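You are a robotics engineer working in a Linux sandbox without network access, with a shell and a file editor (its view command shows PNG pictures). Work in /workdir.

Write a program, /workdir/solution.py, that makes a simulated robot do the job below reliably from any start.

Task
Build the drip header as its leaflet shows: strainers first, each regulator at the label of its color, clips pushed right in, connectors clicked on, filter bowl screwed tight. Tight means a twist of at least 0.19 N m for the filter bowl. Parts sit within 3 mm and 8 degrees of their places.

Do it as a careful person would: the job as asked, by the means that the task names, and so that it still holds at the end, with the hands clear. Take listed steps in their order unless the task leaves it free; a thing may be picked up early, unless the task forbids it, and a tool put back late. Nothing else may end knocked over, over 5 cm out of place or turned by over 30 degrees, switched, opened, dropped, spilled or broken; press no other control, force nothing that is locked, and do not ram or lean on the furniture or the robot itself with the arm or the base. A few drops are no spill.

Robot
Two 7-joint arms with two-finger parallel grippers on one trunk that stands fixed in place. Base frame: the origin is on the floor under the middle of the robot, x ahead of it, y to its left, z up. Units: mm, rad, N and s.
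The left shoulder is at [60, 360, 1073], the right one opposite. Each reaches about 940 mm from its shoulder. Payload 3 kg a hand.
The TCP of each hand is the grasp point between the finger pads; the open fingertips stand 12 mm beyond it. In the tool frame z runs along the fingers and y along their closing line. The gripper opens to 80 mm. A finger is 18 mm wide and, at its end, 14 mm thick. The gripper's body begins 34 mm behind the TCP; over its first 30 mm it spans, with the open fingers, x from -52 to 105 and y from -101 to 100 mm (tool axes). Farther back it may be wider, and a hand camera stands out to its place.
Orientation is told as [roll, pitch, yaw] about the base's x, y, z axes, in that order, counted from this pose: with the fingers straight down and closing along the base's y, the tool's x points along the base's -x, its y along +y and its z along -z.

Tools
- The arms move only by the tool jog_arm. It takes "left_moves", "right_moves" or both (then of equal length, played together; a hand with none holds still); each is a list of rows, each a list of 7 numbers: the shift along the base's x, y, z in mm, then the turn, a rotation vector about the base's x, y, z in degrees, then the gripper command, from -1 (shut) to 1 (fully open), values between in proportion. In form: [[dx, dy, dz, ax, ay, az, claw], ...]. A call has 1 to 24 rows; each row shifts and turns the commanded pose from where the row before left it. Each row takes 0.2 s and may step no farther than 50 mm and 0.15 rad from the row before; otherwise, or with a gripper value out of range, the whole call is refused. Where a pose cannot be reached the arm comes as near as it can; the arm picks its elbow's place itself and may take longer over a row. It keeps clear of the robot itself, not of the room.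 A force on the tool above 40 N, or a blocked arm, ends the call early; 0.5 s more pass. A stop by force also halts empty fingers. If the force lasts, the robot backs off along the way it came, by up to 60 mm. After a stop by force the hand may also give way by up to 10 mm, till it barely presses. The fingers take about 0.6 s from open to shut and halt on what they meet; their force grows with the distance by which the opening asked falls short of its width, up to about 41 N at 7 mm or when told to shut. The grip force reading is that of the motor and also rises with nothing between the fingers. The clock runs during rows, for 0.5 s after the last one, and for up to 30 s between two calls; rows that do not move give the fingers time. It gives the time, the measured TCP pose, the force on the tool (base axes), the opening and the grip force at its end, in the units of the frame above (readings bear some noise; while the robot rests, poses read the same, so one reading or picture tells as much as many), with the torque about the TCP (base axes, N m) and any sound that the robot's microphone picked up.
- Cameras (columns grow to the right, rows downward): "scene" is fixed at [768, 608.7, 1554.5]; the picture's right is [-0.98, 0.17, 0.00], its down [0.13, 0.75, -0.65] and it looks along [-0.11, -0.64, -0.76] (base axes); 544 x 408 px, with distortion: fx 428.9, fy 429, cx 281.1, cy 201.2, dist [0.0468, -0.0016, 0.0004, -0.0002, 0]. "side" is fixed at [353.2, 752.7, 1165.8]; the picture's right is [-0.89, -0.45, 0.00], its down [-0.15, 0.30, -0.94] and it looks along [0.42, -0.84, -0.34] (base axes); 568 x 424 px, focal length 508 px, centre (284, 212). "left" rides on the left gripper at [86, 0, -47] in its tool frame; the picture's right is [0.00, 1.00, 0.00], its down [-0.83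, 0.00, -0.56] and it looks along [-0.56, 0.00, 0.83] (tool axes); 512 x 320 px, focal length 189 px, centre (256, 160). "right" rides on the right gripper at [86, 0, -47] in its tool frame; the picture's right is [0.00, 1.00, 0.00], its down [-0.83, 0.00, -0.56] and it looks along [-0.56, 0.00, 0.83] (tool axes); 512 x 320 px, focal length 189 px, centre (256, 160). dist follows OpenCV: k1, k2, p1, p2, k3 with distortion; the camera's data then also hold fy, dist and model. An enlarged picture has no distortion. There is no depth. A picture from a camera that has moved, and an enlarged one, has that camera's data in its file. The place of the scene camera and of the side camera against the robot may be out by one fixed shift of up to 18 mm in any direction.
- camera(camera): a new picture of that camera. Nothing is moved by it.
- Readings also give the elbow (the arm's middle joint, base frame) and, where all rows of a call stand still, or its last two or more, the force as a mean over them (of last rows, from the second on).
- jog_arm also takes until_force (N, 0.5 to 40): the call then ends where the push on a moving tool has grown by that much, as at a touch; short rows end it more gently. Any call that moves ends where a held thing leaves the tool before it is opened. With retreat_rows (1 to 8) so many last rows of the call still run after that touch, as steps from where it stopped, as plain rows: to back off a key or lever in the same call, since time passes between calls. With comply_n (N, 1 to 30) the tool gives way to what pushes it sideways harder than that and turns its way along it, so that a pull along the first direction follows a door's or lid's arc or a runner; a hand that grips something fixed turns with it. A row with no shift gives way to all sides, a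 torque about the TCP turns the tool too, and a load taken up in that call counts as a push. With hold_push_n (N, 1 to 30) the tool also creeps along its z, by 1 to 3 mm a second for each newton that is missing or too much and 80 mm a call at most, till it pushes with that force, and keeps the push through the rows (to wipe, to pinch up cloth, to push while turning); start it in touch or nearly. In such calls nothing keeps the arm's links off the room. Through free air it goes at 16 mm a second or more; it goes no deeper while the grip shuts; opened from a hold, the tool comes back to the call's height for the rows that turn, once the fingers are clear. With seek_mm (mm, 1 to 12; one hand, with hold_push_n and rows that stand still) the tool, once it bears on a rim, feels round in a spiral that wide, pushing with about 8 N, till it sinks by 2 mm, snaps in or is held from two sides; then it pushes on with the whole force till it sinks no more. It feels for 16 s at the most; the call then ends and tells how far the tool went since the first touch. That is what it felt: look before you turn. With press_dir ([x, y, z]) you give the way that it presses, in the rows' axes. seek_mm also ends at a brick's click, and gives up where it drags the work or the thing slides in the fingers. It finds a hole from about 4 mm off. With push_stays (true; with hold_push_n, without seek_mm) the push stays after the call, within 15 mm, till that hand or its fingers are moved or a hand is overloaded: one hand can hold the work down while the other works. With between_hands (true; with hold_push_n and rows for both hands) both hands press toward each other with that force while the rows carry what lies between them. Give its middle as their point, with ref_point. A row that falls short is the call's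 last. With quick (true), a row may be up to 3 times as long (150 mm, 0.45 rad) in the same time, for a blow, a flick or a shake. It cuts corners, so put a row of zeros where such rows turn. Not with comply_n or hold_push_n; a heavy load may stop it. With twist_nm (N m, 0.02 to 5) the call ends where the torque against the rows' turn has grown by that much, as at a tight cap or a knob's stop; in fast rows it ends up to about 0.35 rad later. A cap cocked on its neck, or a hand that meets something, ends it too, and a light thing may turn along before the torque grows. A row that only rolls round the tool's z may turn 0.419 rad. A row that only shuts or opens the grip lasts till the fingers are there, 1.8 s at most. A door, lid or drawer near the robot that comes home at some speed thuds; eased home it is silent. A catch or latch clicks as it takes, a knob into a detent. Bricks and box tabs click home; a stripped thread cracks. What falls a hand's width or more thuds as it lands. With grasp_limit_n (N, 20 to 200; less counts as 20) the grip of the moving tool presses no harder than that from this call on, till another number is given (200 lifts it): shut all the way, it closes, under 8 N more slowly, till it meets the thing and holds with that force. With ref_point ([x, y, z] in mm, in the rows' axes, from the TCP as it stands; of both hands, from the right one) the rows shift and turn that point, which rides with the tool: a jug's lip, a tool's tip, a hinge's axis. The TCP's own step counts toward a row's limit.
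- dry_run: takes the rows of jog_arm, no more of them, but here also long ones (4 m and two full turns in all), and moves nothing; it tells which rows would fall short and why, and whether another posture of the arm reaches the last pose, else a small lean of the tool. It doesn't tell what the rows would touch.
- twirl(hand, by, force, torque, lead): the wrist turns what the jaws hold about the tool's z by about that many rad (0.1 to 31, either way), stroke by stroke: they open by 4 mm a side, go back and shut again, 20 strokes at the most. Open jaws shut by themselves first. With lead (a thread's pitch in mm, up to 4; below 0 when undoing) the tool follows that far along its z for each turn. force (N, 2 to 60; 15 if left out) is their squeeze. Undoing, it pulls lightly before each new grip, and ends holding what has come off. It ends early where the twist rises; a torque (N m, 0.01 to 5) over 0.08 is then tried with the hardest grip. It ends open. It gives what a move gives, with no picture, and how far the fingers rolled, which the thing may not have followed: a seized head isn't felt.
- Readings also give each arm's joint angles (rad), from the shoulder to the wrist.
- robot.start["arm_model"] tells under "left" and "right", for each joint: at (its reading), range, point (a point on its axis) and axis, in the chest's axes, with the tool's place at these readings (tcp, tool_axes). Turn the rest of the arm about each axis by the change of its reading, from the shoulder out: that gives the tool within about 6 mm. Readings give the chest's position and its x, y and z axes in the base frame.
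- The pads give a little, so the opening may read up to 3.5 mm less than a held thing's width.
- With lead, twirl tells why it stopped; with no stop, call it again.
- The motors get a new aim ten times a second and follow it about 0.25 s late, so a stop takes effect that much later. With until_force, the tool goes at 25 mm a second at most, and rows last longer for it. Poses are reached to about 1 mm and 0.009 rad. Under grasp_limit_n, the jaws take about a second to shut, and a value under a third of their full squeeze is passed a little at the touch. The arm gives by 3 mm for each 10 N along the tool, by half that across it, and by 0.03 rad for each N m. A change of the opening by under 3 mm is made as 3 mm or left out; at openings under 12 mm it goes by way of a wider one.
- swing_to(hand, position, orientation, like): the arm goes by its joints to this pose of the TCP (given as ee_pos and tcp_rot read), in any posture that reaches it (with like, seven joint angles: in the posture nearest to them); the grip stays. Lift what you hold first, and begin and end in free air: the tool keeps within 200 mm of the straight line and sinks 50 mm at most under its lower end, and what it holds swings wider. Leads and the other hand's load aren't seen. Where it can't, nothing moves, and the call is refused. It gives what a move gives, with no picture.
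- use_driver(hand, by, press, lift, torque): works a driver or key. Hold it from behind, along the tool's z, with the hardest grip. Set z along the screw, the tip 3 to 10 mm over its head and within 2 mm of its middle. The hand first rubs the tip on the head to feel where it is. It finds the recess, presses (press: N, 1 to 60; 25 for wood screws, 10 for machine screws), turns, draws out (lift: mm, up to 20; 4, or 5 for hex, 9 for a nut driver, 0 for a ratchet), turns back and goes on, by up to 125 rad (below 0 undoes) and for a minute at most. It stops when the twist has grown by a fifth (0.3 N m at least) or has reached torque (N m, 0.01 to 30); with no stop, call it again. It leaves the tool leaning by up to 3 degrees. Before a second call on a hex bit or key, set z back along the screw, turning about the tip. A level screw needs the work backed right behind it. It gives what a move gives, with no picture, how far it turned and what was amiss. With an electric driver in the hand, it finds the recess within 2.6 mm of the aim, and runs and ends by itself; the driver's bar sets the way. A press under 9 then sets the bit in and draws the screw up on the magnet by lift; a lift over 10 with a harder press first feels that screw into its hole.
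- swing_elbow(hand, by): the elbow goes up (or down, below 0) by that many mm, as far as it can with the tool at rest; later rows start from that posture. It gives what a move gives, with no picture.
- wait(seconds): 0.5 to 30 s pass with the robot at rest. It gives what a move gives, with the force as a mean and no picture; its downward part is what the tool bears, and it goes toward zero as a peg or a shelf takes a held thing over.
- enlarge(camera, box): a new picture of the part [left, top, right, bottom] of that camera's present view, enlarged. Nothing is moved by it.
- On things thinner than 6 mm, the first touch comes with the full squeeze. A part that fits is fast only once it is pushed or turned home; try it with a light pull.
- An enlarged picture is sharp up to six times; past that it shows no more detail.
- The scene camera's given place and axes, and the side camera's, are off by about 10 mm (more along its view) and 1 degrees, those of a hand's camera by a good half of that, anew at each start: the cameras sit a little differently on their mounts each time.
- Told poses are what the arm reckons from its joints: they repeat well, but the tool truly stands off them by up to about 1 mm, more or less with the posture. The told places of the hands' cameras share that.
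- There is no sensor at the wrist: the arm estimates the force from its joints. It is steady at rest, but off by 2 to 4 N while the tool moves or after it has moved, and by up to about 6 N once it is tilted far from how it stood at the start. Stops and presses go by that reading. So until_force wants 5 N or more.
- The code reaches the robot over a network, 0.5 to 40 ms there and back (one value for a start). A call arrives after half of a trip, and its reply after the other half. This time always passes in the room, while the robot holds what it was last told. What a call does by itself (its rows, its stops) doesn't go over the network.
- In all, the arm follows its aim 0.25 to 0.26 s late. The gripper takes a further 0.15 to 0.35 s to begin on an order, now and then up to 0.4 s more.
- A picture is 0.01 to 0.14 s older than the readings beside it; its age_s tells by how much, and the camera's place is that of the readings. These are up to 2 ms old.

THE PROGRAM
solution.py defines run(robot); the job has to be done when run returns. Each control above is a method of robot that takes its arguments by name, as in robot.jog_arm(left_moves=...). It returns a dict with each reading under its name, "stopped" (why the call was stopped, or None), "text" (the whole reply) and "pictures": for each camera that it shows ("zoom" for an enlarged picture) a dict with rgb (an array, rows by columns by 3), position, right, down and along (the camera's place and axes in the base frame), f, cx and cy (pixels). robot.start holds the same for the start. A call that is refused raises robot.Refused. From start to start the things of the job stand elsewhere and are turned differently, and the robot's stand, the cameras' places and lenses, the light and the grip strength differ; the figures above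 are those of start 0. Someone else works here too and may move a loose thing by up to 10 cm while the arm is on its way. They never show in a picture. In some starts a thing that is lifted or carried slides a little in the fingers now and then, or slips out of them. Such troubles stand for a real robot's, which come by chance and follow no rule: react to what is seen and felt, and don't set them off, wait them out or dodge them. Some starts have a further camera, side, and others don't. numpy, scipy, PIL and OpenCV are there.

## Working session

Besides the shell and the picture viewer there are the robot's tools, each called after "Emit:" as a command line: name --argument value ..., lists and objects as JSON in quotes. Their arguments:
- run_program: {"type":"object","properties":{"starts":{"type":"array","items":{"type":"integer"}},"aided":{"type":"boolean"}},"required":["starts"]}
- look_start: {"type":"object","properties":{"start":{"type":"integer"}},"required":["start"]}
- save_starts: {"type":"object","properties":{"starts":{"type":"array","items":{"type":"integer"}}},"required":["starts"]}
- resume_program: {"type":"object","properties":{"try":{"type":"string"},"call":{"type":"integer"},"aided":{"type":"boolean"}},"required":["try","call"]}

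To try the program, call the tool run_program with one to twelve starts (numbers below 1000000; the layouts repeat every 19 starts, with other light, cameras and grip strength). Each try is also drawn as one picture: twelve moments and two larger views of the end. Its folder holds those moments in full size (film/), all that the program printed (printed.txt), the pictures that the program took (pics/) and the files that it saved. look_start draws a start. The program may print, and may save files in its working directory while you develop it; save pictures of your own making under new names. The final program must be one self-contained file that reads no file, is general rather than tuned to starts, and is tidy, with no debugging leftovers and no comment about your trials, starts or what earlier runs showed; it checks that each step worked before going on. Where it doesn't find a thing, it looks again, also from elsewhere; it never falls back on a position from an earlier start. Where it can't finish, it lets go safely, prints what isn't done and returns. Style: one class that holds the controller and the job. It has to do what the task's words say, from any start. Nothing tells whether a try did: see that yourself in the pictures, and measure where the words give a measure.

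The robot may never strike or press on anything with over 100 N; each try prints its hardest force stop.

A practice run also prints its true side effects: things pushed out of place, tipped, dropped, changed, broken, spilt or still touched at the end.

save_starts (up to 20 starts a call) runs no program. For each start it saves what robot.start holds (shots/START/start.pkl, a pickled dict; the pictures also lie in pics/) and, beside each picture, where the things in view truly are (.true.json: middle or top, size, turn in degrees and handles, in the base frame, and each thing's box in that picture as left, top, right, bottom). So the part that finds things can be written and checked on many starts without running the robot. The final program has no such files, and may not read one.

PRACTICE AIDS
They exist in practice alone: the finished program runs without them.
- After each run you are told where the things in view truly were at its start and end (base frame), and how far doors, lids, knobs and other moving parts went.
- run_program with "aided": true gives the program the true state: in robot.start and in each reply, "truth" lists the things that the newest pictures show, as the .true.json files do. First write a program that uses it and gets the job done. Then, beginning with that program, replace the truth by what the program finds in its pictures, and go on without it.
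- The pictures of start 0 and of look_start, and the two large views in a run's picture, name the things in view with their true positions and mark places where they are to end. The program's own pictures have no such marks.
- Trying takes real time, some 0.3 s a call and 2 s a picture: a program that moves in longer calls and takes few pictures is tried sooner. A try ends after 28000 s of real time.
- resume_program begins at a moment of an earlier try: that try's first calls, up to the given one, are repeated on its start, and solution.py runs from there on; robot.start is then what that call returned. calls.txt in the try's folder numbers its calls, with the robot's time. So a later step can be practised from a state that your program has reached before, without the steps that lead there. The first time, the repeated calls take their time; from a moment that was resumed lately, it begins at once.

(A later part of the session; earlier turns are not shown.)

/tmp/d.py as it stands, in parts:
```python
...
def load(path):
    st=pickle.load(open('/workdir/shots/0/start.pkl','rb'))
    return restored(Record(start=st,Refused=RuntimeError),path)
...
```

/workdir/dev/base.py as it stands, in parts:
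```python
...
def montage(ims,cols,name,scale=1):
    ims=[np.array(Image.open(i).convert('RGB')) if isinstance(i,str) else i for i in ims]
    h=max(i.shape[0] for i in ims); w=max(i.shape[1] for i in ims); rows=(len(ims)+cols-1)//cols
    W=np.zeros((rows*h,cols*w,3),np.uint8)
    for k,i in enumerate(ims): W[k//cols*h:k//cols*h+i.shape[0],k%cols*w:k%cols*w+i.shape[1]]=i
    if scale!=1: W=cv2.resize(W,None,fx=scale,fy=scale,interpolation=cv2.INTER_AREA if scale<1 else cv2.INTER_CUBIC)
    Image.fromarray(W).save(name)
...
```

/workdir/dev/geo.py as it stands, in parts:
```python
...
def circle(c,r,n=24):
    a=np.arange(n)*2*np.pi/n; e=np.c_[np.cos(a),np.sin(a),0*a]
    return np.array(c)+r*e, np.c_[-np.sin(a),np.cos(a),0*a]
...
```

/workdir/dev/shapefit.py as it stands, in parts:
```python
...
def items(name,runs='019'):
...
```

Emit:
run_program --starts '[148,149,150,151,152,153,154,155,156,157,158,159]'

```text
start 148: the program ran to its end; ended at 1320 s after 632 calls; force stops 0; side effects: none; picture: runs/062_start148/film.png
truly, at the start (base frame, mm): mesh strainer middle [723.0, 210.0, 769.0], turned 14.0 degrees; green flow regulator middle [935.0, -224.0, 777.0], turned -35.0 degrees; locking clip middle [623.0, 234.0, 749.0], turned 10.0 degrees; mesh strainer middle [746.0, 340.0, 769.0], turned -27.0 degrees; red flow regulator middle [758.0, -113.0, 777.0], turned 36.0 degrees; locking clip middle [659.0, 157.0, 749.0], turned -78.0 degrees; mesh strainer middle [666.0, 373.0, 769.0], turned -60.0 degrees; yellow flow regulator middle [940.0, -172.0, 777.0], turned 175.0 degrees; locking clip middle [700.0, 89.0, 749.0], turned 133.0 degrees; mesh strainer middle [638.0, 528.0, 769.0], turned 104.0 degrees; blue flow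 regulator middle [754.0, -301.0, 761.0], turned 5.0 degrees; locking clip middle [710.0, 0.0, 749.0], turned -93.0 degrees; filter screen middle [679.0, 214.0, 770.0], turned 179.0 degrees; hose connector middle [733.0, -44.0, 753.0], turned -116.0 degrees; hose connector middle [657.0, -106.0, 753.0], turned 47.0 degrees; hose connector middle [638.0, -203.0, 753.0], turned -152.0 degrees
truly, at the end (base frame, mm): mesh strainer middle [825.0, -50.0, 813.0], turned -28.0 degrees; green flow regulator middle [825.0, 145.0, 840.0], turned -45.0 degrees; locking clip middle [812.0, 80.0, 825.0], turned -89.0 degrees; mesh strainer middle [826.0, 80.0, 813.0], turned -177.0 degrees; red flow regulator middle [824.0, 80.0, 840.0], turned 64.0 degrees; locking clip middle [812.0, 16.0, 825.0], turned -90.0 degrees; mesh strainer middle [825.0, 145.0, 813.0], turned 112.0 degrees; yellow flow regulator middle [824.0, 15.0, 840.0], turned -166.0 degrees; locking clip middle [813.0, -50.0, 825.0], turned -89.0 degrees; mesh strainer middle [825.0, 15.0, 813.0], turned -108.0 degrees; blue flow regulator middle [825.0, -50.0, 840.0], turned 126.0 degrees; locking clip middle [812.0, 145.0, 825.0], turned -90.0 degrees; filter screen middle [826.0, 235.0, 838.0], turned -85.0 degrees; hose connector middle [825.0, -50.0, 881.0], turned 110.0 degrees; hose connector middle [825.0, 145.0, 881.0], turned 101.0 degrees; hose connector middle [825.0, 15.0, 881.0], turned 118.0 degrees
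Setback: the clip is not where it was
The drip header is built.

start 149: the program ran to its end; ended at 1319 s after 632 calls; force stops 0; side effects: none; picture: runs/062_start149/film.png
truly, at the start (base frame, mm): mesh strainer middle [641.0, 159.0, 769.0], turned 35.0 degrees; green flow regulator middle [820.0, -331.0, 777.0], turned -20.0 degrees; locking clip middle [592.0, 64.0, 749.0], turned -94.0 degrees; mesh strainer middle [645.0, 264.0, 769.0], turned 2.0 degrees; red flow regulator middle [649.0, -229.0, 754.0], turned -108.0 degrees; locking clip middle [676.0, 68.0, 749.0], turned -159.0 degrees; mesh strainer middle [753.0, 316.0, 769.0], turned 165.0 degrees; yellow flow regulator middle [787.0, -268.0, 781.0], turned -90.0 degrees; locking clip middle [646.0, -37.0, 749.0], turned -94.0 degrees; mesh strainer middle [626.0, 335.0, 769.0], turned 150.0 degrees; blue flow regulator middle [662.0, -411.0, 777.0], turned 114.0 degrees; locking clip middle [660.0, -101.0, 749.0], turned -47.0 degrees; filter screen middle [702.0, 355.0, 770.0], turned 10.0 degrees; hose connector middle [646.0, -172.0, 753.0], turned 169.0 degrees; hose connector middle [581.0, -223.0, 753.0], turned -70.0 degrees; hose connector middle [634.0, -288.0, 753.0], turned -74.0 degrees
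truly, at the end (base frame, mm): mesh strainer middle [775.0, -20.0, 813.0], turned -158.0 degrees; green flow regulator middle [775.0, 45.0, 840.0], turned 6.0 degrees; locking clip middle [763.0, -20.0, 825.0], turned -89.0 degrees; mesh strainer middle [775.0, 45.0, 813.0], turned 171.0 degrees; red flow regulator middle [775.0, -20.0, 840.0], turned -7.0 degrees; locking clip middle [762.0, -150.0, 825.0], turned -90.0 degrees; mesh strainer middle [775.0, -150.0, 813.0], turned -95.0 degrees; yellow flow regulator middle [775.0, -85.0, 840.0], turned 163.0 degrees; locking clip middle [763.0, 45.0, 825.0], turned -90.0 degrees; mesh strainer middle [775.0, -86.0, 813.0], turned -64.0 degrees; blue flow regulator middle [775.0, -150.0, 840.0], turned -50.0 degrees; locking clip middle [763.0, -86.0, 825.0], turned -89.0 degrees; filter screen middle [775.0, 134.0, 838.0], turned 162.0 degrees; hose connector middle [775.0, -150.0, 881.0], turned 80.0 degrees; hose connector middle [775.0, -20.0, 881.0], turned 62.0 degrees; hose connector middle [775.0, 45.0, 881.0], turned 80.0 degrees
The drip header is built.

start 150: the program ran to its end; ended at 1196 s after 589 calls; force stops 0; side effects: none; picture: runs/062_start150/film.png
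truly, at the start (base frame, mm): mesh strainer middle [670.0, 187.0, 769.0], turned -92.0 degrees; green flow regulator middle [897.0, -260.0, 777.0], turned -61.0 degrees; locking clip middle [636.0, 239.0, 749.0], turned 96.0 degrees; mesh strainer middle [617.0, 387.0, 769.0], turned 143.0 degrees; red flow regulator middle [723.0, -168.0, 781.0], turned -90.0 degrees; locking clip middle [608.0, 170.0, 749.0], turned -40.0 degrees; mesh strainer middle [720.0, 361.0, 769.0], turned 119.0 degrees; yellow flow regulator middle [918.0, -186.0, 777.0], turned -80.0 degrees; locking clip middle [661.0, 96.0, 749.0], turned -46.0 degrees; mesh strainer middle [674.0, 426.0, 769.0], turned 26.0 degrees; blue flow regulator middle [654.0, -307.0, 777.0], turned -67.0 degrees; locking clip middle [605.0, 32.0, 749.0], turned 77.0 degrees; filter screen middle [593.0, 327.0, 770.0], turned -21.0 degrees; hose connector middle [611.0, -32.0, 753.0], turned 50.0 degrees; hose connector middle [687.0, -106.0, 762.0], turned -69.0 degrees; hose connector middle [611.0, -189.0, 753.0], turned 172.0 degrees
truly, at the end (base frame, mm): mesh strainer middle [775.0, 15.0, 813.0], turned -105.0 degrees; green flow regulator middle [775.0, 145.0, 840.0], turned -65.0 degrees; locking clip middle [762.0, -50.0, 825.0], turned -89.0 degrees; mesh strainer middle [775.0, -50.0, 813.0], turned -75.0 degrees; red flow regulator middle [775.0, 80.0, 840.0], turned 75.0 degrees; locking clip middle [762.0, 81.0, 825.0], turned -90.0 degrees; mesh strainer middle [775.0, 145.0, 813.0], turned -53.0 degrees; yellow flow regulator middle [775.0, 15.0, 840.0], turned -35.0 degrees; locking clip middle [763.0, 146.0, 825.0], turned -91.0 degrees; mesh strainer middle [775.0, 80.0, 813.0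], turned 176.0 degrees; blue flow regulator middle [775.0, -50.0, 840.0], turned 127.0 degrees; locking clip middle [762.0, 14.0, 825.0], turned -89.0 degrees; filter screen middle [776.0, 235.0, 838.0], turned 24.0 degrees; hose connector middle [775.0, -50.0, 881.0], turned 107.0 degrees; hose connector middle [775.0, 15.0, 881.0], turned -44.0 degrees; hose connector middle [775.0, 80.0, 881.0], turned 99.0 degrees
The drip header is built.

start 151: the program ran to its end; ended at 1309 s after 634 calls; force stops 0; side effects: none; picture: runs/062_start151/film.png
truly, at the start (base frame, mm): mesh strainer middle [618.0, 127.0, 769.0], turned 78.0 degrees; green flow regulator middle [899.0, -380.0, 777.0], turned -123.0 degrees; locking clip middle [631.0, 58.0, 749.0], turned 71.0 degrees; mesh strainer middle [667.0, 114.0, 769.0], turned 20.0 degrees; red flow regulator middle [723.0, -368.0, 781.0], turned -90.0 degrees; locking clip middle [661.0, -39.0, 749.0], turned -68.0 degrees; mesh strainer middle [684.0, 171.0, 769.0], turned 158.0 degrees; yellow flow regulator middle [802.0, -315.0, 777.0], turned -167.0 degrees; locking clip middle [623.0, -122.0, 749.0], turned -135.0 degrees; mesh strainer middle [644.0, 285.0, 769.0], turned -133.0 degrees; blue flow regulator middle [723.0, -432.0, 781.0], turned -90.0 degrees; locking clip middle [637.0, -196.0, 749.0], turned 81.0 degrees; filter screen middle [633.0, 197.0, 770.0], turned -44.0 degrees; hose connector middle [666.0, -305.0, 753.0], turned -140.0 degrees; hose connector middle [593.0, -366.0, 753.0], turned -30.0 degrees; hose connector middle [662.0, -472.0, 753.0], turned 95.0 degrees
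truly, at the end (base frame, mm): mesh strainer middle [775.0, -120.0, 813.0], turned -106.0 degrees; green flow regulator middle [776.0, -55.0, 840.0], turned -97.0 degrees; locking clip middle [762.0, -120.0, 825.0], turned -90.0 degrees; mesh strainer middle [775.0, -249.0, 813.0], turned -6.0 degrees; red flow regulator middle [775.0, -120.0, 840.0], turned -76.0 degrees; locking clip middle [763.0, -55.0, 825.0], turned -89.0 degrees; mesh strainer middle [775.0, -185.0, 813.0], turned 130.0 degrees; yellow flow regulator middle [776.0, -185.0, 840.0], turned 116.0 degrees; locking clip middle [763.0, -250.0, 825.0], turned -90.0 degrees; mesh strainer middle [775.0, -56.0, 813.0], turned 23.0 degrees; blue flow regulator middle [776.0, -250.0, 840.0], turned 102.0 degrees; locking clip middle [763.0, -185.0, 825.0], turned -90.0 degrees; filter screen middle [775.0, 35.0, 838.0], turned 128.0 degrees; hose connector middle [776.0, -250.0, 881.0], turned -162.0 degrees; hose connector middle [775.0, -120.0, 881.0], turned -160.0 degrees; hose connector middle [776.0, -55.0, 881.0], turned 81.0 degrees
Setback: the left arm was stopped: stopped in row 14 (left hand): the held thing left the tool; the commanded pose is now the measured one
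The drip header is built.

start 152: the program ran to its end; ended at 1206 s after 587 calls; force stops 0; side effects: none; picture: runs/062_start152/film.png
truly, at the start (base frame, mm): mesh strainer middle [715.0, 183.0, 769.0], turned -63.0 degrees; green flow regulator middle [877.0, -457.0, 777.0], turned -88.0 degrees; locking clip middle [592.0, 121.0, 749.0], turned -57.0 degrees; mesh strainer middle [607.0, 186.0, 769.0], turned 81.0 degrees; red flow regulator middle [723.0, -318.0, 781.0], turned -90.0 degrees; locking clip middle [599.0, 5.0, 749.0], turned -123.0 degrees; mesh strainer middle [653.0, 240.0, 769.0], turned 64.0 degrees; yellow flow regulator middle [787.0, -318.0, 781.0], turned -90.0 degrees; locking clip middle [618.0, -90.0, 749.0], turned 16.0 degrees; mesh strainer middle [621.0, 308.0, 769.0], turned -49.0 degrees; blue flow regulator middle [723.0, -382.0, 781.0], turned -90.0 degrees; locking clip middle [615.0, -186.0, 749.0], turned 68.0 degrees; filter screen middle [725.0, 282.0, 770.0], turned -137.0 degrees; hose connector middle [707.0, -256.0, 753.0], turned 77.0 degrees; hose connector middle [634.0, -339.0, 753.0], turned 130.0 degrees; hose connector middle [613.0, -266.0, 753.0], turned 15.0 degrees
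truly, at the end (base frame, mm): mesh strainer middle [775.0, -200.0, 813.0], turned -88.0 degrees; green flow regulator middle [775.0, -6.0, 840.0], turned -59.0 degrees; locking clip middle [763.0, -5.0, 825.0], turned -90.0 degrees; mesh strainer middle [775.0, -70.0, 813.0], turned -108.0 degrees; red flow regulator middle [775.0, -69.0, 840.0], turned -75.0 degrees; locking clip middle [763.0, -135.0, 825.0], turned -90.0 degrees; mesh strainer middle [775.0, -5.0, 813.0], turned 38.0 degrees; yellow flow regulator middle [775.0, -135.0, 840.0], turned 48.0 degrees; locking clip middle [762.0, -200.0, 825.0], turned -91.0 degrees; mesh strainer middle [774.0, -135.0, 813.0], turned 101.0 degrees; blue flow regulator middle [776.0, -200.0, 840.0], turned 104.0 degrees; locking clip middle [762.0, -69.0, 825.0], turned -90.0 degrees; filter screen middle [775.0, 85.0, 838.0], turned 27.0 degrees; hose connector middle [776.0, -200.0, 881.0], turned -159.0 degrees; hose connector middle [775.0, -69.0, 881.0], turned 82.0 degrees; hose connector middle [775.0, -135.0, 881.0], turned 80.0 degrees
The drip header is built.

start 153: the program ran to its end; ended at 1497 s after 741 calls; force stops 0; side effects: none; picture: runs/062_start153/film.png
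truly, at the start (base frame, mm): mesh strainer middle [624.0, 98.0, 769.0], turned 1.0 degrees; green flow regulator middle [694.0, -417.0, 777.0], turned 55.0 degrees; locking clip middle [686.0, 130.0, 749.0], turned 125.0 degrees; mesh strainer middle [704.0, 239.0, 769.0], turned -93.0 degrees; red flow regulator middle [773.0, -268.0, 781.0], turned -90.0 degrees; locking clip middle [692.0, 14.0, 749.0], turned 155.0 degrees; mesh strainer middle [722.0, 291.0, 769.0], turned 138.0 degrees; yellow flow regulator middle [903.0, -243.0, 777.0], turned 121.0 degrees; locking clip middle [686.0, -95.0, 749.0], turned -75.0 degrees; mesh strainer middle [677.0, 372.0, 769.0], turned 46.0 degrees; blue flow regulator middle [773.0, -332.0, 781.0], turned -90.0 degrees; locking clip middle [749.0, -120.0, 749.0], turned 9.0 degrees; filter screen middle [651.0, 231.0, 770.0], turned -72.0 degrees; hose connector middle [646.0, -170.0, 753.0], turned -40.0 degrees; hose connector middle [649.0, -239.0, 753.0], turned 160.0 degrees; hose connector middle [703.0, -218.0, 762.0], turned -90.0 degrees
truly, at the end (base frame, mm): mesh strainer middle [825.0, -20.0, 813.0], turned -174.0 degrees; green flow regulator middle [825.0, 45.0, 840.0], turned -120.0 degrees; locking clip middle [812.0, 45.0, 825.0], turned -90.0 degrees; mesh strainer middle [825.0, -151.0, 813.0], turned -104.0 degrees; red flow regulator middle [825.0, -20.0, 840.0], turned -73.0 degrees; locking clip middle [813.0, -20.0, 825.0], turned -90.0 degrees; mesh strainer middle [825.0, -85.0, 813.0], turned -39.0 degrees; yellow flow regulator middle [825.0, -85.0, 840.0], turned 96.0 degrees; locking clip middle [812.0, -150.0, 825.0], turned -92.0 degrees; mesh strainer middle [825.0, 45.0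, 813.0], turned -156.0 degrees; blue flow regulator middle [825.0, -150.0, 840.0], turned -85.0 degrees; locking clip middle [812.0, -85.0, 825.0], turned -91.0 degrees; filter screen middle [825.0, 134.0, 838.0], turned 100.0 degrees; hose connector middle [825.0, -85.0, 881.0], turned 79.0 degrees; hose connector middle [825.0, -150.0, 881.0], turned 108.0 degrees; hose connector middle [825.0, -20.0, 881.0], turned 93.0 degrees
Setback: the connector is not where it was
Setback: the right arm was stopped: stopped in row 2 (right hand): the held thing left the tool; the commanded pose is now the measured one
The drip header is built.

start 154: the program ran to its end; ended at 1311 s after 627 calls; force stops 0; side effects: none; picture: runs/062_start154/film.png
truly, at the start (base frame, mm): mesh strainer middle [661.0, 253.0, 769.0], turned 113.0 degrees; green flow regulator middle [881.0, -188.0, 777.0], turned 70.0 degrees; locking clip middle [669.0, 175.0, 749.0], turned -45.0 degrees; mesh strainer middle [573.0, 259.0, 769.0], turned -92.0 degrees; red flow regulator middle [716.0, -111.0, 777.0], turned 164.0 degrees; locking clip middle [571.0, 199.0, 749.0], turned -6.0 degrees; mesh strainer middle [670.0, 430.0, 769.0], turned -8.0 degrees; yellow flow regulator middle [787.0, -168.0, 781.0], turned -90.0 degrees; locking clip middle [648.0, 64.0, 749.0], turned -96.0 degrees; mesh strainer middle [645.0, 552.0, 769.0], turned 107.0 degrees; blue flow regulator middle [833.0, -281.0, 777.0], turned 171.0 degrees; locking clip middle [636.0, -9.0, 749.0], turned 77.0 degrees; filter screen middle [584.0, 371.0, 770.0], turned -116.0 degrees; hose connector middle [645.0, -92.0, 753.0], turned -120.0 degrees; hose connector middle [604.0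, -170.0, 753.0], turned 157.0 degrees; hose connector middle [661.0, -238.0, 753.0], turned 16.0 degrees
truly, at the end (base frame, mm): mesh strainer middle [775.0, 15.0, 813.0], turned 97.0 degrees; green flow regulator middle [775.0, 146.0, 840.0], turned 53.0 degrees; locking clip middle [763.0, -50.0, 825.0], turned -89.0 degrees; mesh strainer middle [776.0, 145.0, 813.0], turned 74.0 degrees; red flow regulator middle [775.0, 80.0, 840.0], turned 160.0 degrees; locking clip middle [762.0, 15.0, 825.0], turned -90.0 degrees; mesh strainer middle [775.0, 80.0, 813.0], turned 147.0 degrees; yellow flow regulator middle [774.0, 15.0, 840.0], turned 180.0 degrees; locking clip middle [763.0, 80.0, 825.0], turned -90.0 degrees; mesh strainer middle [775.0, -50.0, 813.0], turned -121.0 degrees; blue flow regulator middle [775.0, -50.0, 840.0], turned -171.0 degrees; locking clip middle [762.0, 146.0, 825.0], turned -91.0 degrees; filter screen middle [775.0, 235.0, 838.0], turned -73.0 degrees; hose connector middle [775.0, 80.0, 881.0], turned 99.0 degrees; hose connector middle [775.0, -50.0, 881.0], turned 101.0 degrees; hose connector middle [775.0, 146.0, 881.0], turned 102.0 degrees
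Setback: the clip is not where it was
The drip header is built.

start 155: the program ran to its end; ended at 1266 s after 614 calls; force stops 0; side effects: none; picture: runs/062_start155/film.png
truly, at the start (base frame, mm): mesh strainer middle [559.0, -2.0, 769.0], turned 85.0 degrees; green flow regulator middle [830.0, -415.0, 777.0], turned 43.0 degrees; locking clip middle [642.0, 52.0, 749.0], turned 106.0 degrees; mesh strainer middle [612.0, 115.0, 769.0], turned -74.0 degrees; red flow regulator middle [723.0, -368.0, 781.0], turned -90.0 degrees; locking clip middle [614.0, -72.0, 749.0], turned 16.0 degrees; mesh strainer middle [661.0, 130.0, 769.0], turned 36.0 degrees; yellow flow regulator middle [786.0, -326.0, 777.0], turned 54.0 degrees; locking clip middle [643.0, -144.0, 749.0], turned -79.0 degrees; mesh strainer middle [689.0, 214.0, 769.0], turned -107.0 degrees; blue flow regulator middle [723.0, -432.0, 781.0], turned -90.0 degrees; locking clip middle [595.0, -198.0, 749.0], turned -104.0 degrees; filter screen middle [679.0, -50.0, 770.0], turned -3.0 degrees; hose connector middle [681.0, -253.0, 753.0], turned 7.0 degrees; hose connector middle [648.0, -343.0, 753.0], turned 107.0 degrees; hose connector middle [581.0, -370.0, 753.0], turned -131.0 degrees
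truly, at the end (base frame, mm): mesh strainer middle [775.0, -250.0, 813.0], turned -125.0 degrees; green flow regulator middle [775.0, -54.0, 840.0], turned 76.0 degrees; locking clip middle [762.0, -186.0, 825.0], turned -90.0 degrees; mesh strainer middle [775.0, -120.0, 813.0], turned 101.0 degrees; red flow regulator middle [776.0, -120.0, 840.0], turned -75.0 degrees; locking clip middle [762.0, -55.0, 825.0], turned -89.0 degrees; mesh strainer middle [775.0, -55.0, 813.0], turned -155.0 degrees; yellow flow regulator middle [776.0, -185.0, 840.0], turned -64.0 degrees; locking clip middle [762.0, -250.0, 825.0], turned -90.0 degrees; mesh strainer middle [775.0, -186.0, 813.0], turned -138.0 degrees; blue flow regulator middle [776.0, -250.0, 840.0], turned 105.0 degrees; locking clip middle [763.0, -120.0, 825.0], turned -90.0 degrees; filter screen middle [775.0, 35.0, 838.0], turned 9.0 degrees; hose connector middle [776.0, -250.0, 881.0], turned -159.0 degrees; hose connector middle [775.0, -54.0, 881.0], turned 80.0 degrees; hose connector middle [776.0, -185.0, 881.0], turned -159.0 degrees
Setback: the clip is not where it was
The drip header is built.

start 156: the program ran to its end; ended at 1209 s after 587 calls; force stops 1, the hardest at 40 N; side effects: none; picture: runs/062_start156/film.png
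truly, at the start (base frame, mm): mesh strainer middle [692.0, 186.0, 769.0], turned -60.0 degrees; green flow regulator middle [802.0, -534.0, 777.0], turned -48.0 degrees; locking clip middle [659.0, 39.0, 749.0], turned 134.0 degrees; mesh strainer middle [659.0, 105.0, 769.0], turned 164.0 degrees; red flow regulator middle [705.0, -322.0, 777.0], turned 153.0 degrees; locking clip middle [592.0, -51.0, 749.0], turned 169.0 degrees; mesh strainer middle [574.0, 115.0, 769.0], turned -70.0 degrees; yellow flow regulator middle [763.0, -326.0, 777.0], turned 111.0 degrees; locking clip middle [662.0, -112.0, 749.0], turned -16.0 degrees; mesh strainer middle [650.0, 268.0, 769.0], turned -118.0 degrees; blue flow regulator middle [601.0, -526.0, 777.0], turned 104.0 degrees; locking clip middle [669.0, -199.0, 749.0], turned -6.0 degrees; filter screen middle [804.0, 308.0, 770.0], turned 122.0 degrees; hose connector middle [589.0, -217.0, 753.0], turned 96.0 degrees; hose connector middle [625.0, -291.0, 753.0], turned -21.0 degrees; hose connector middle [603.0, -435.0, 753.0], turned -178.0 degrees
truly, at the end (base frame, mm): mesh strainer middle [775.0, -185.0, 813.0], turned -91.0 degrees; green flow regulator middle [775.0, -55.0, 840.0], turned -8.0 degrees; locking clip middle [762.0, -120.0, 825.0], turned -90.0 degrees; mesh strainer middle [776.0, -250.0, 813.0], turned 135.0 degrees; red flow regulator middle [776.0, -120.0, 840.0], turned -32.0 degrees; locking clip middle [762.0, -250.0, 825.0], turned -90.0 degrees; mesh strainer middle [775.0, -120.0, 813.0], turned 104.0 degrees; yellow flow regulator middle [776.0, -185.0, 840.0], turned -4.0 degrees; locking clip middle [763.0, -55.0, 825.0], turned -90.0 degrees; mesh strainer middle [775.0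, -55.0, 813.0], turned 40.0 degrees; blue flow regulator middle [775.0, -251.0, 840.0], turned -37.0 degrees; locking clip middle [762.0, -185.0, 825.0], turned -89.0 degrees; filter screen middle [774.0, 35.0, 838.0], turned 110.0 degrees; hose connector middle [775.0, -55.0, 881.0], turned 80.0 degrees; hose connector middle [776.0, -120.0, 881.0], turned -160.0 degrees; hose connector middle [775.0, -251.0, 881.0], turned -160.0 degrees
The drip header is built.

start 157: the program ran to its end; ended at 2487 s after 1149 calls; force stops 0; side effects: none; picture: runs/062_start157/film.png
truly, at the start (base frame, mm): mesh strainer middle [618.0, 148.0, 769.0], turned -48.0 degrees; green flow regulator middle [877.0, -350.0, 777.0], turned 45.0 degrees; locking clip middle [683.0, 108.0, 749.0], turned 50.0 degrees; mesh strainer middle [630.0, 190.0, 769.0], turned 167.0 degrees; red flow regulator middle [723.0, -268.0, 781.0], turned -90.0 degrees; locking clip middle [655.0, 43.0, 749.0], turned 75.0 degrees; mesh strainer middle [739.0, 317.0, 769.0], turned 166.0 degrees; yellow flow regulator middle [787.0, -268.0, 781.0], turned -90.0 degrees; locking clip middle [608.0, -42.0, 749.0], turned 140.0 degrees; mesh strainer middle [715.0, 265.0, 769.0], turned 94.0 degrees; blue flow regulator middle [723.0, -332.0, 781.0], turned -90.0 degrees; locking clip middle [571.0, -169.0, 749.0], turned 165.0 degrees; filter screen middle [730.0, 416.0, 770.0], turned 21.0 degrees; hose connector middle [641.0, -120.0, 753.0], turned 127.0 degrees; hose connector middle [636.0, -220.0, 753.0], turned 0.0 degrees; hose connector middle [585.0, -284.0, 753.0], turned -141.0 degrees
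truly, at the end (base frame, mm): mesh strainer middle [775.0, -20.0, 813.0], turned 122.0 degrees; green flow regulator middle [775.0, 45.0, 840.0], turned 51.0 degrees; locking clip middle [763.0, -150.0, 825.0], turned -90.0 degrees; mesh strainer middle [775.0, 45.0, 813.0], turned 153.0 degrees; red flow regulator middle [775.0, -20.0, 840.0], turned -75.0 degrees; locking clip middle [763.0, -85.0, 825.0], turned -88.0 degrees; mesh strainer middle [775.0, -150.0, 813.0], turned -141.0 degrees; yellow flow regulator middle [775.0, -85.0, 840.0], turned 50.0 degrees; locking clip middle [762.0, -20.0, 825.0], turned -90.0 degrees; mesh strainer middle [775.0, -86.0, 813.0], turned -141.0 degrees; blue flow regulator middle [775.0, -150.0, 840.0], turned 107.0 degrees; locking clip middle [762.0, 45.0, 825.0], turned -92.0 degrees; filter screen middle [775.0, 135.0, 838.0], turned 172.0 degrees; hose connector middle [775.0, -150.0, 881.0], turned -161.0 degrees; hose connector middle [775.0, 45.0, 881.0], turned 99.0 degrees; hose connector middle [775.0, -85.0, 881.0], turned 64.0 degrees
Setback: the left arm was stopped: stopped in row 12 (left hand): the held thing left the tool; the commanded pose is now the measured one
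Setback: no clip was found that can be taken to its place
Setback: the clip is not where it was
Setback: no clip was found that can be taken to its place
Setback: no clip was found that can be taken to its place
Setback: the clip does not go into its place
Setback: the clip is not where it was
Setback: the left arm was stopped: stopped in row 5 (left hand): the held thing left the tool; the commanded pose is now the measured one
Setback: the right arm was stopped: stopped in row 5 (right hand): the held thing left the tool; the commanded pose is now the measured one
The drip header is built.

start 158: the program ran to its end; ended at 1307 s after 644 calls; force stops 0; side effects: none; picture: runs/062_start158/film.png
truly, at the start (base frame, mm): mesh strainer middle [608.0, 152.0, 769.0], turned -108.0 degrees; green flow regulator middle [871.0, -425.0, 777.0], turned -10.0 degrees; locking clip middle [659.0, 80.0, 749.0], turned -110.0 degrees; mesh strainer middle [675.0, 201.0, 769.0], turned -93.0 degrees; red flow regulator middle [735.0, -263.0, 767.0], turned 144.0 degrees; locking clip middle [645.0, 12.0, 749.0], turned -149.0 degrees; mesh strainer middle [751.0, 182.0, 769.0], turned 159.0 degrees; yellow flow regulator middle [825.0, -340.0, 777.0], turned -47.0 degrees; locking clip middle [682.0, -77.0, 749.0], turned 170.0 degrees; mesh strainer middle [613.0, 246.0, 769.0], turned 148.0 degrees; blue flow regulator middle [769.0, -483.0, 754.0], turned -176.0 degrees; locking clip middle [617.0, -147.0, 749.0], turned -93.0 degrees; filter screen middle [930.0, 279.0, 770.0], turned -176.0 degrees; hose connector middle [585.0, -248.0, 753.0], turned 63.0 degrees; hose connector middle [681.0, -286.0, 753.0], turned 22.0 degrees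; hose connector middle [640.0, -383.0, 753.0], turned -82.0 degrees
truly, at the end (base frame, mm): mesh strainer middle [775.0, -5.0, 813.0], turned -132.0 degrees; green flow regulator middle [775.0, -5.0, 840.0], turned 13.0 degrees; locking clip middle [763.0, -5.0, 825.0], turned -90.0 degrees; mesh strainer middle [775.0, -69.0, 813.0], turned 60.0 degrees; red flow regulator middle [775.0, -70.0, 840.0], turned 77.0 degrees; locking clip middle [763.0, -199.0, 825.0], turned -91.0 degrees; mesh strainer middle [775.0, -135.0, 813.0], turned -105.0 degrees; yellow flow regulator middle [775.0, -135.0, 840.0], turned -28.0 degrees; locking clip middle [763.0, -134.0, 825.0], turned -90.0 degrees; mesh strainer middle [775.0, -200.0, 813.0], turned 109.0 degrees; blue flow regulator middle [776.0, -200.0, 840.0], turned -59.0 degrees; locking clip middle [762.0, -70.0, 825.0], turned -90.0 degrees; filter screen middle [774.0, 85.0, 838.0], turned 167.0 degrees; hose connector middle [775.0, -5.0, 881.0], turned 90.0 degrees; hose connector middle [775.0, -70.0, 881.0], turned 79.0 degrees; hose connector middle [776.0, -200.0, 881.0], turned 128.0 degrees
Setback: the right arm was stopped: stopped in row 7 (right hand): the held thing left the tool; the commanded pose is now the measured one
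The drip header is built.

start 159: the program ran to its end; ended at 1191 s after 596 calls; force stops 0; side effects: none; picture: runs/062_start159/film.png
truly, at the start (base frame, mm): mesh strainer middle [577.0, 65.0, 769.0], turned 155.0 degrees; green flow regulator middle [814.0, -459.0, 777.0], turned -102.0 degrees; locking clip middle [643.0, 77.0, 749.0], turned -134.0 degrees; mesh strainer middle [751.0, 236.0, 769.0], turned -88.0 degrees; red flow regulator middle [723.0, -318.0, 781.0], turned -90.0 degrees; locking clip middle [616.0, -11.0, 749.0], turned -98.0 degrees; mesh strainer middle [613.0, 172.0, 769.0], turned -89.0 degrees; yellow flow regulator middle [864.0, -251.0, 754.0], turned -21.0 degrees; locking clip middle [588.0, -73.0, 749.0], turned 2.0 degrees; mesh strainer middle [702.0, 260.0, 769.0], turned 139.0 degrees; blue flow regulator middle [748.0, -477.0, 754.0], turned -2.0 degrees; locking clip middle [587.0, -165.0, 749.0], turned 35.0 degrees; filter screen middle [831.0, 331.0, 770.0], turned -171.0 degrees; hose connector middle [671.0, -156.0, 753.0], turned -56.0 degrees; hose connector middle [640.0, -291.0, 753.0], turned -3.0 degrees; hose connector middle [583.0, -258.0, 753.0], turned 179.0 degrees
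truly, at the end (base frame, mm): mesh strainer middle [775.0, -200.0, 813.0], turned -92.0 degrees; green flow regulator middle [775.0, -5.0, 840.0], turned -76.0 degrees; locking clip middle [762.0, -5.0, 825.0], turned -91.0 degrees; mesh strainer middle [775.0, -135.0, 813.0], turned -117.0 degrees; red flow regulator middle [775.0, -71.0, 840.0], turned 101.0 degrees; locking clip middle [762.0, -135.0, 825.0], turned -90.0 degrees; mesh strainer middle [775.0, -5.0, 813.0], turned 93.0 degrees; yellow flow regulator middle [776.0, -136.0, 840.0], turned 87.0 degrees; locking clip middle [763.0, -70.0, 825.0], turned -90.0 degrees; mesh strainer middle [776.0, -70.0, 813.0], turned -74.0 degrees; blue flow regulator middle [775.0, -200.0, 840.0], turned 168.0 degrees; locking clip middle [763.0, -200.0, 825.0], turned -91.0 degrees; filter screen middle [775.0, 85.0, 838.0], turned 132.0 degrees; hose connector middle [775.0, -71.0, 881.0], turned 89.0 degrees; hose connector middle [775.0, -200.0, 881.0], turned -160.0 degrees; hose connector middle [775.0, -5.0, 881.0], turned 120.0 degrees
The drip header is built.
```

```bash
cd /workdir; ls runs/062_start148 runs/062_start148/film; ls runs/062_start148/pics | tail -5; tail -5 runs/062_start148/calls.txt; cat dev/bycall.py; cat dev/seated.py | head -40
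```

```text
runs/062_start148:
calls.txt
film
film.png
pics
printed.txt
solution.py

runs/062_start148/film:
00_0s.png
01_38s.png
02_77s.png
03_153s.png
04_228s.png
05_317s.png
06_450s.png
07_621s.png
08_853s.png
09_1002s.png
10_1175s.png
11_1320s.png
614_zoom.png
685_zoom.json
685_zoom.png
687_zoom.json
687_zoom.png
628 1314.5 s jog_arm
629 1314.5 s enlarge
630 1315.8 s jog_arm
631 1315.8 s enlarge
632 1319.8 s jog_arm
import sys,glob,cv2,os,numpy as np
from base import montage
def picture(run,call):
    pics=sorted(glob.glob(run+'/pics/*_zoom.png'),key=lambda f:int(os.path.basename(f).split('_')[0]))
    calls=[int(l.split()[0]) for l in open(run+'/calls.txt') if 'enlarge' in l]
    return pics[calls.index(call)]
if __name__=='__main__':
    run=glob.glob(f'/workdir/runs/{sys.argv[2]}*')[0]; ims=[]
    for k in sys.argv[3:]:
        im=cv2.imread(picture(run,int(k)))[...,::-1].copy(); cv2.putText(im,k,(5,20),0,.7,(255,255,0),2); ims.append(im)
    montage(ims,2 if len(ims) in (2,4) else 3,sys.argv[1])
import sys,glob,re,collections,numpy as np
d=collections.defaultdict(list)
for f in sorted(sum([glob.glob(f'/workdir/runs/{r}*/log.txt') for r in sys.argv[1:]],[])):
    k=None;setback=False
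    for l in open(f):
        w=l.split()
        if not w: continue
        if w[0]=='ERRAND': k='regulator' if 'regulator' in l else w[3]; setback=False
        if w[0] in('SETBACK',): setback=True
        if w[0]=='seated':
            m=re.findall(r'(-?[\d.]+):(-?[\d.]+)/([\d.]+)',l)
            if m:
                b=max(([float(x) for x in t] for t in m),key=lambda t:t[2]+t[1]/2-abs(t[0])/100)
                d[k,setback].append(b)
for k,v in sorted(d.items(),key=str):
    v=np.array(v); print(k,len(v)); print('  gap',np.sort(v[:,0])[:3],np.sort(v[:,0])[-3:]); print('  col',np.sort(v[:,1])[:10],v[:,1].max()); print('  edg',np.sort(v[:,2])[:10],v[:,2].max())
```

View /workdir/runs/062_start157/film.png

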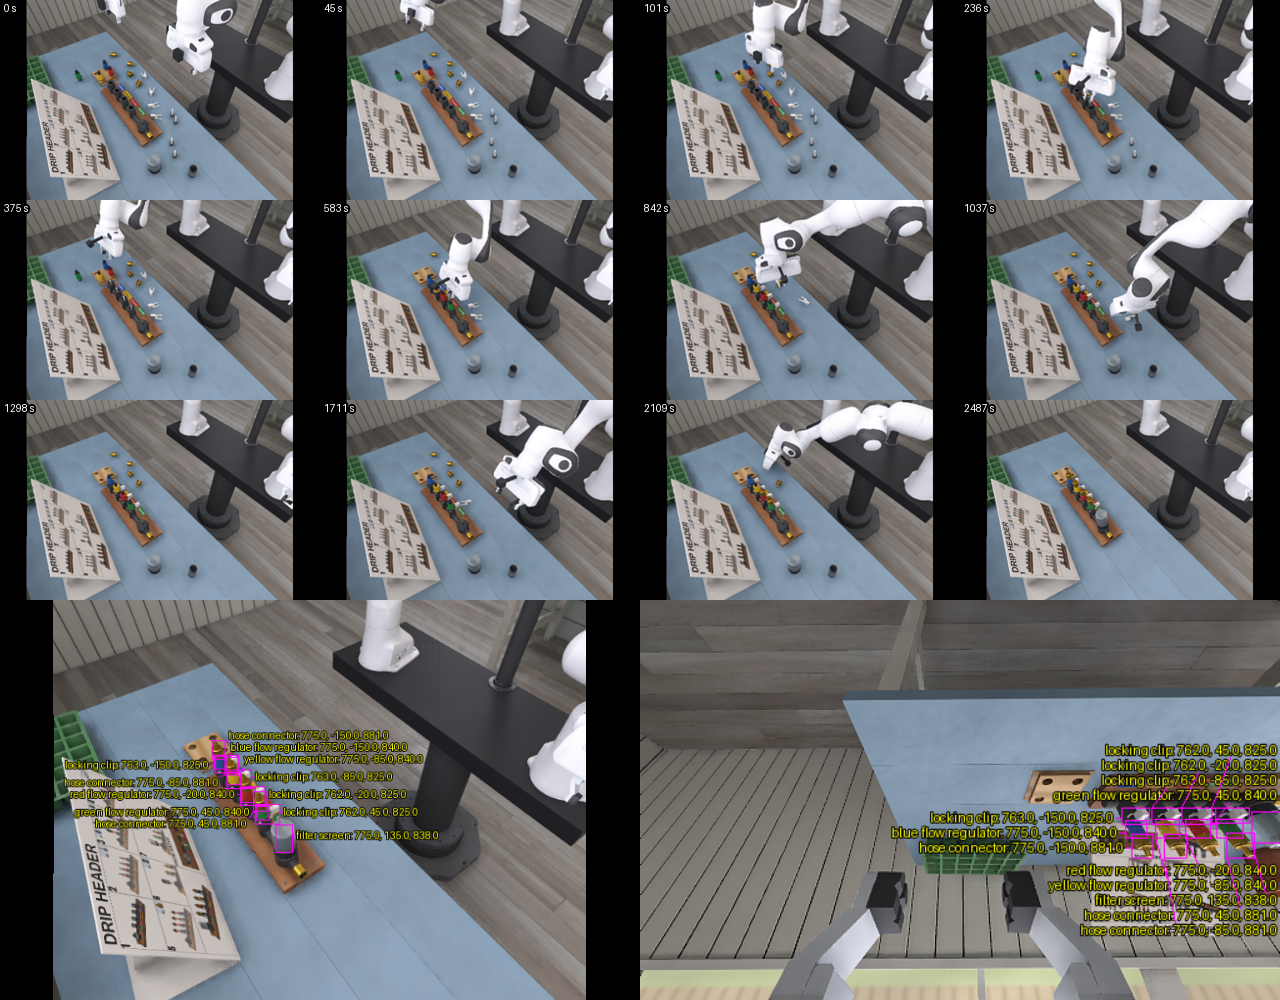

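```bash
cd /workdir; cat > dev/ends.py <<'E'
import sys,glob,os,cv2,numpy as np
from base import montage
ims=[]
for run in sorted(glob.glob(f'/workdir/runs/{sys.argv[1]}_*')):
    pics=sorted(glob.glob(run+'/pics/*_zoom.png'),key=lambda f:int(os.path.basename(f).split('_')[0]))
    im=cv2.imread(pics[int(sys.argv[2])])[...,::-1].copy(); cv2.putText(im,run[-3:],(5,20),0,.7,(255,255,0),2); ims.append(im)
montage(ims,3,sys.argv[3])
E
cd dev; python3 ends.py 062 -1 /tmp/ends_a.png; python3 ends.py 062 -9 /tmp/ends_b.png; python3 -c "
import cv2;print(cv2.imread('/tmp/ends_a.png').shape)"
```

```text
(1280, 1536, 3)
```

View /tmp/ends_a.png

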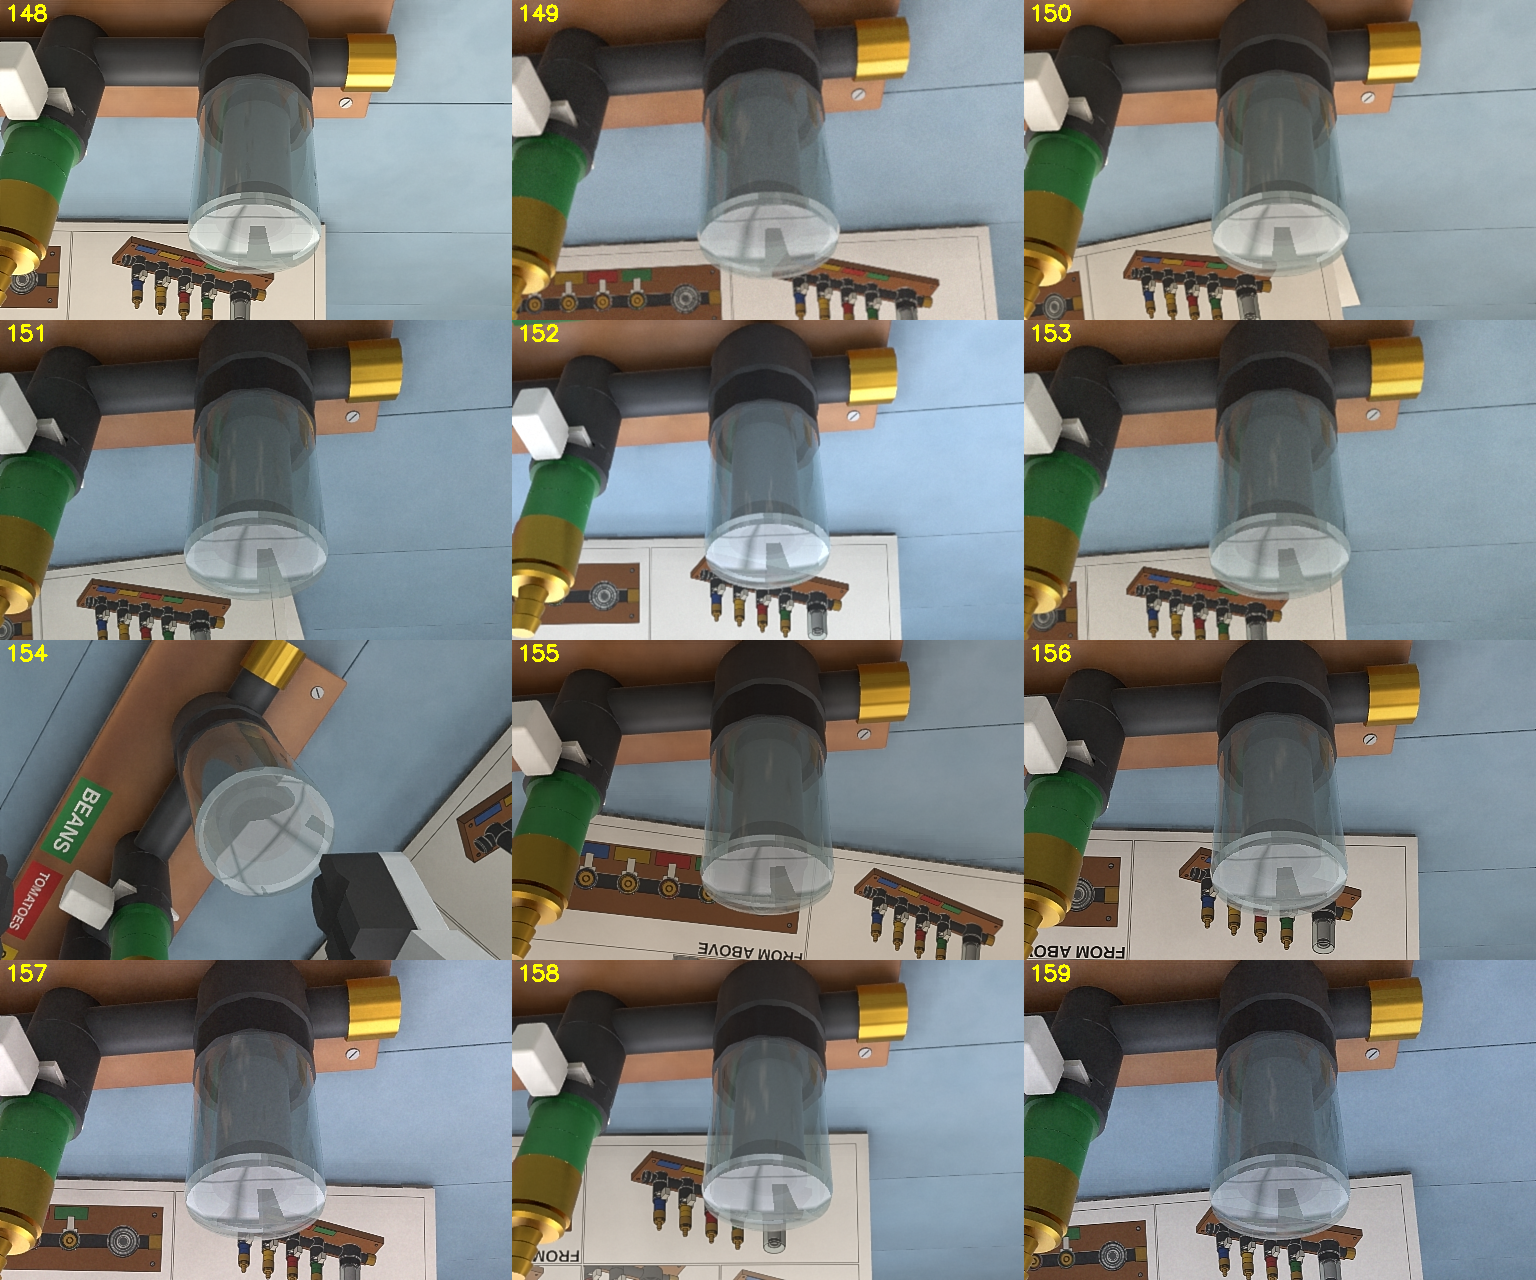

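```bash
cd /workdir; cat runs/062_start148/pics/687_zoom.json; cat > dev/fourth.py <<'E'
import sys,glob,os,cv2,json,numpy as np
from base import montage
miss={148:(825,80),149:(775,-85),150:(775,145),151:(776,-185),152:(775,-5),153:(825,45),154:(775,15),155:(776,-120),156:(776,-185),157:(775,-20),158:(775,-135),159:(775,-135)}
ims=[]
for s,(x,y) in miss.items():
    run=glob.glob(f'/workdir/runs/062_start{s}')[0]
    pics=sorted(glob.glob(run+'/pics/*_zoom.png'),key=lambda f:int(os.path.basename(f).split('_')[0]))
    for p in pics[::-1]:
        j=json.load(open(p[:-4]+'.json'))
        d=np.array([x,y,872.])-j['position']; z=d@j['along']
        u,v=j['f']*(d@j['right'])/z+j['cx'],j['f']*(d@j['down'])/z+j['cy']
        if z>0 and abs(u-256)<60 and 40<v<280: break
    im=cv2.imread(p)[...,::-1].copy(); cv2.circle(im,(int(u),int(v)),5,(255,0,255),1); cv2.putText(im,f'{s} {os.path.basename(p)[:4]}',(5,20),0,.7,(255,255,0),2); ims.append(im)
montage(ims,3,'/tmp/fourth.png')
E
cd dev; python3 fourth.py
```

```text
{"position": [684.3, 234.5, 967.7], "right": [-0.0044, 1.0, -0.0034], "down": [0.5846, 0.0052, 0.8113], "along": [0.8113, 0.0016, -0.5846], "f": 472.9, "cx": 256.0, "cy": 218.0, "age_s": 0.115}
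```

View /tmp/fourth.png

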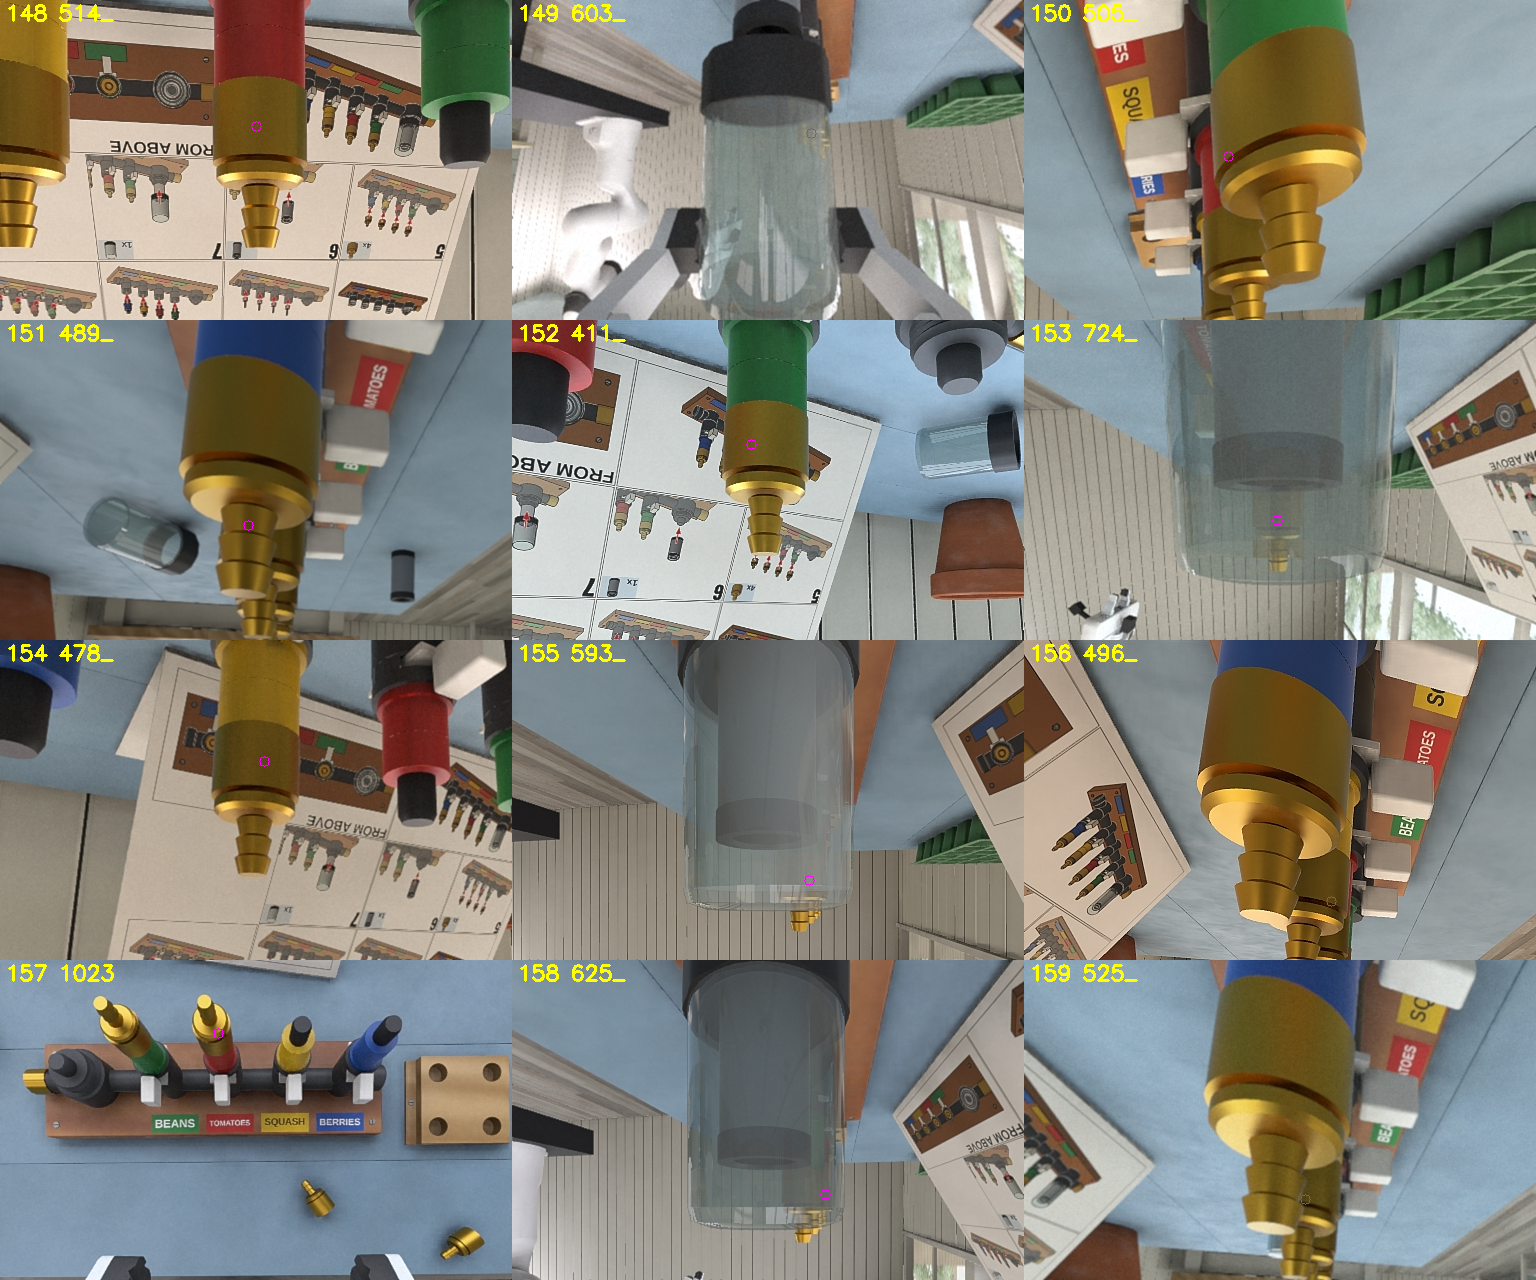

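```bash
cd /workdir/dev; python3 - <<'E'
s=open('fourth.py').read()
s=s.replace("if z>0 and abs(u-256)<60 and 40<v<280: break","""if z>0 and abs(u-256)<70 and 30<v<290 and np.linalg.norm(d)<190 and (abs(d[0])>0.55*abs(d[1]) or np.linalg.norm(d)<125): break""")
open('fourth.py','w').write(s)
E
python3 fourth.py
```

```text
(no output)
```

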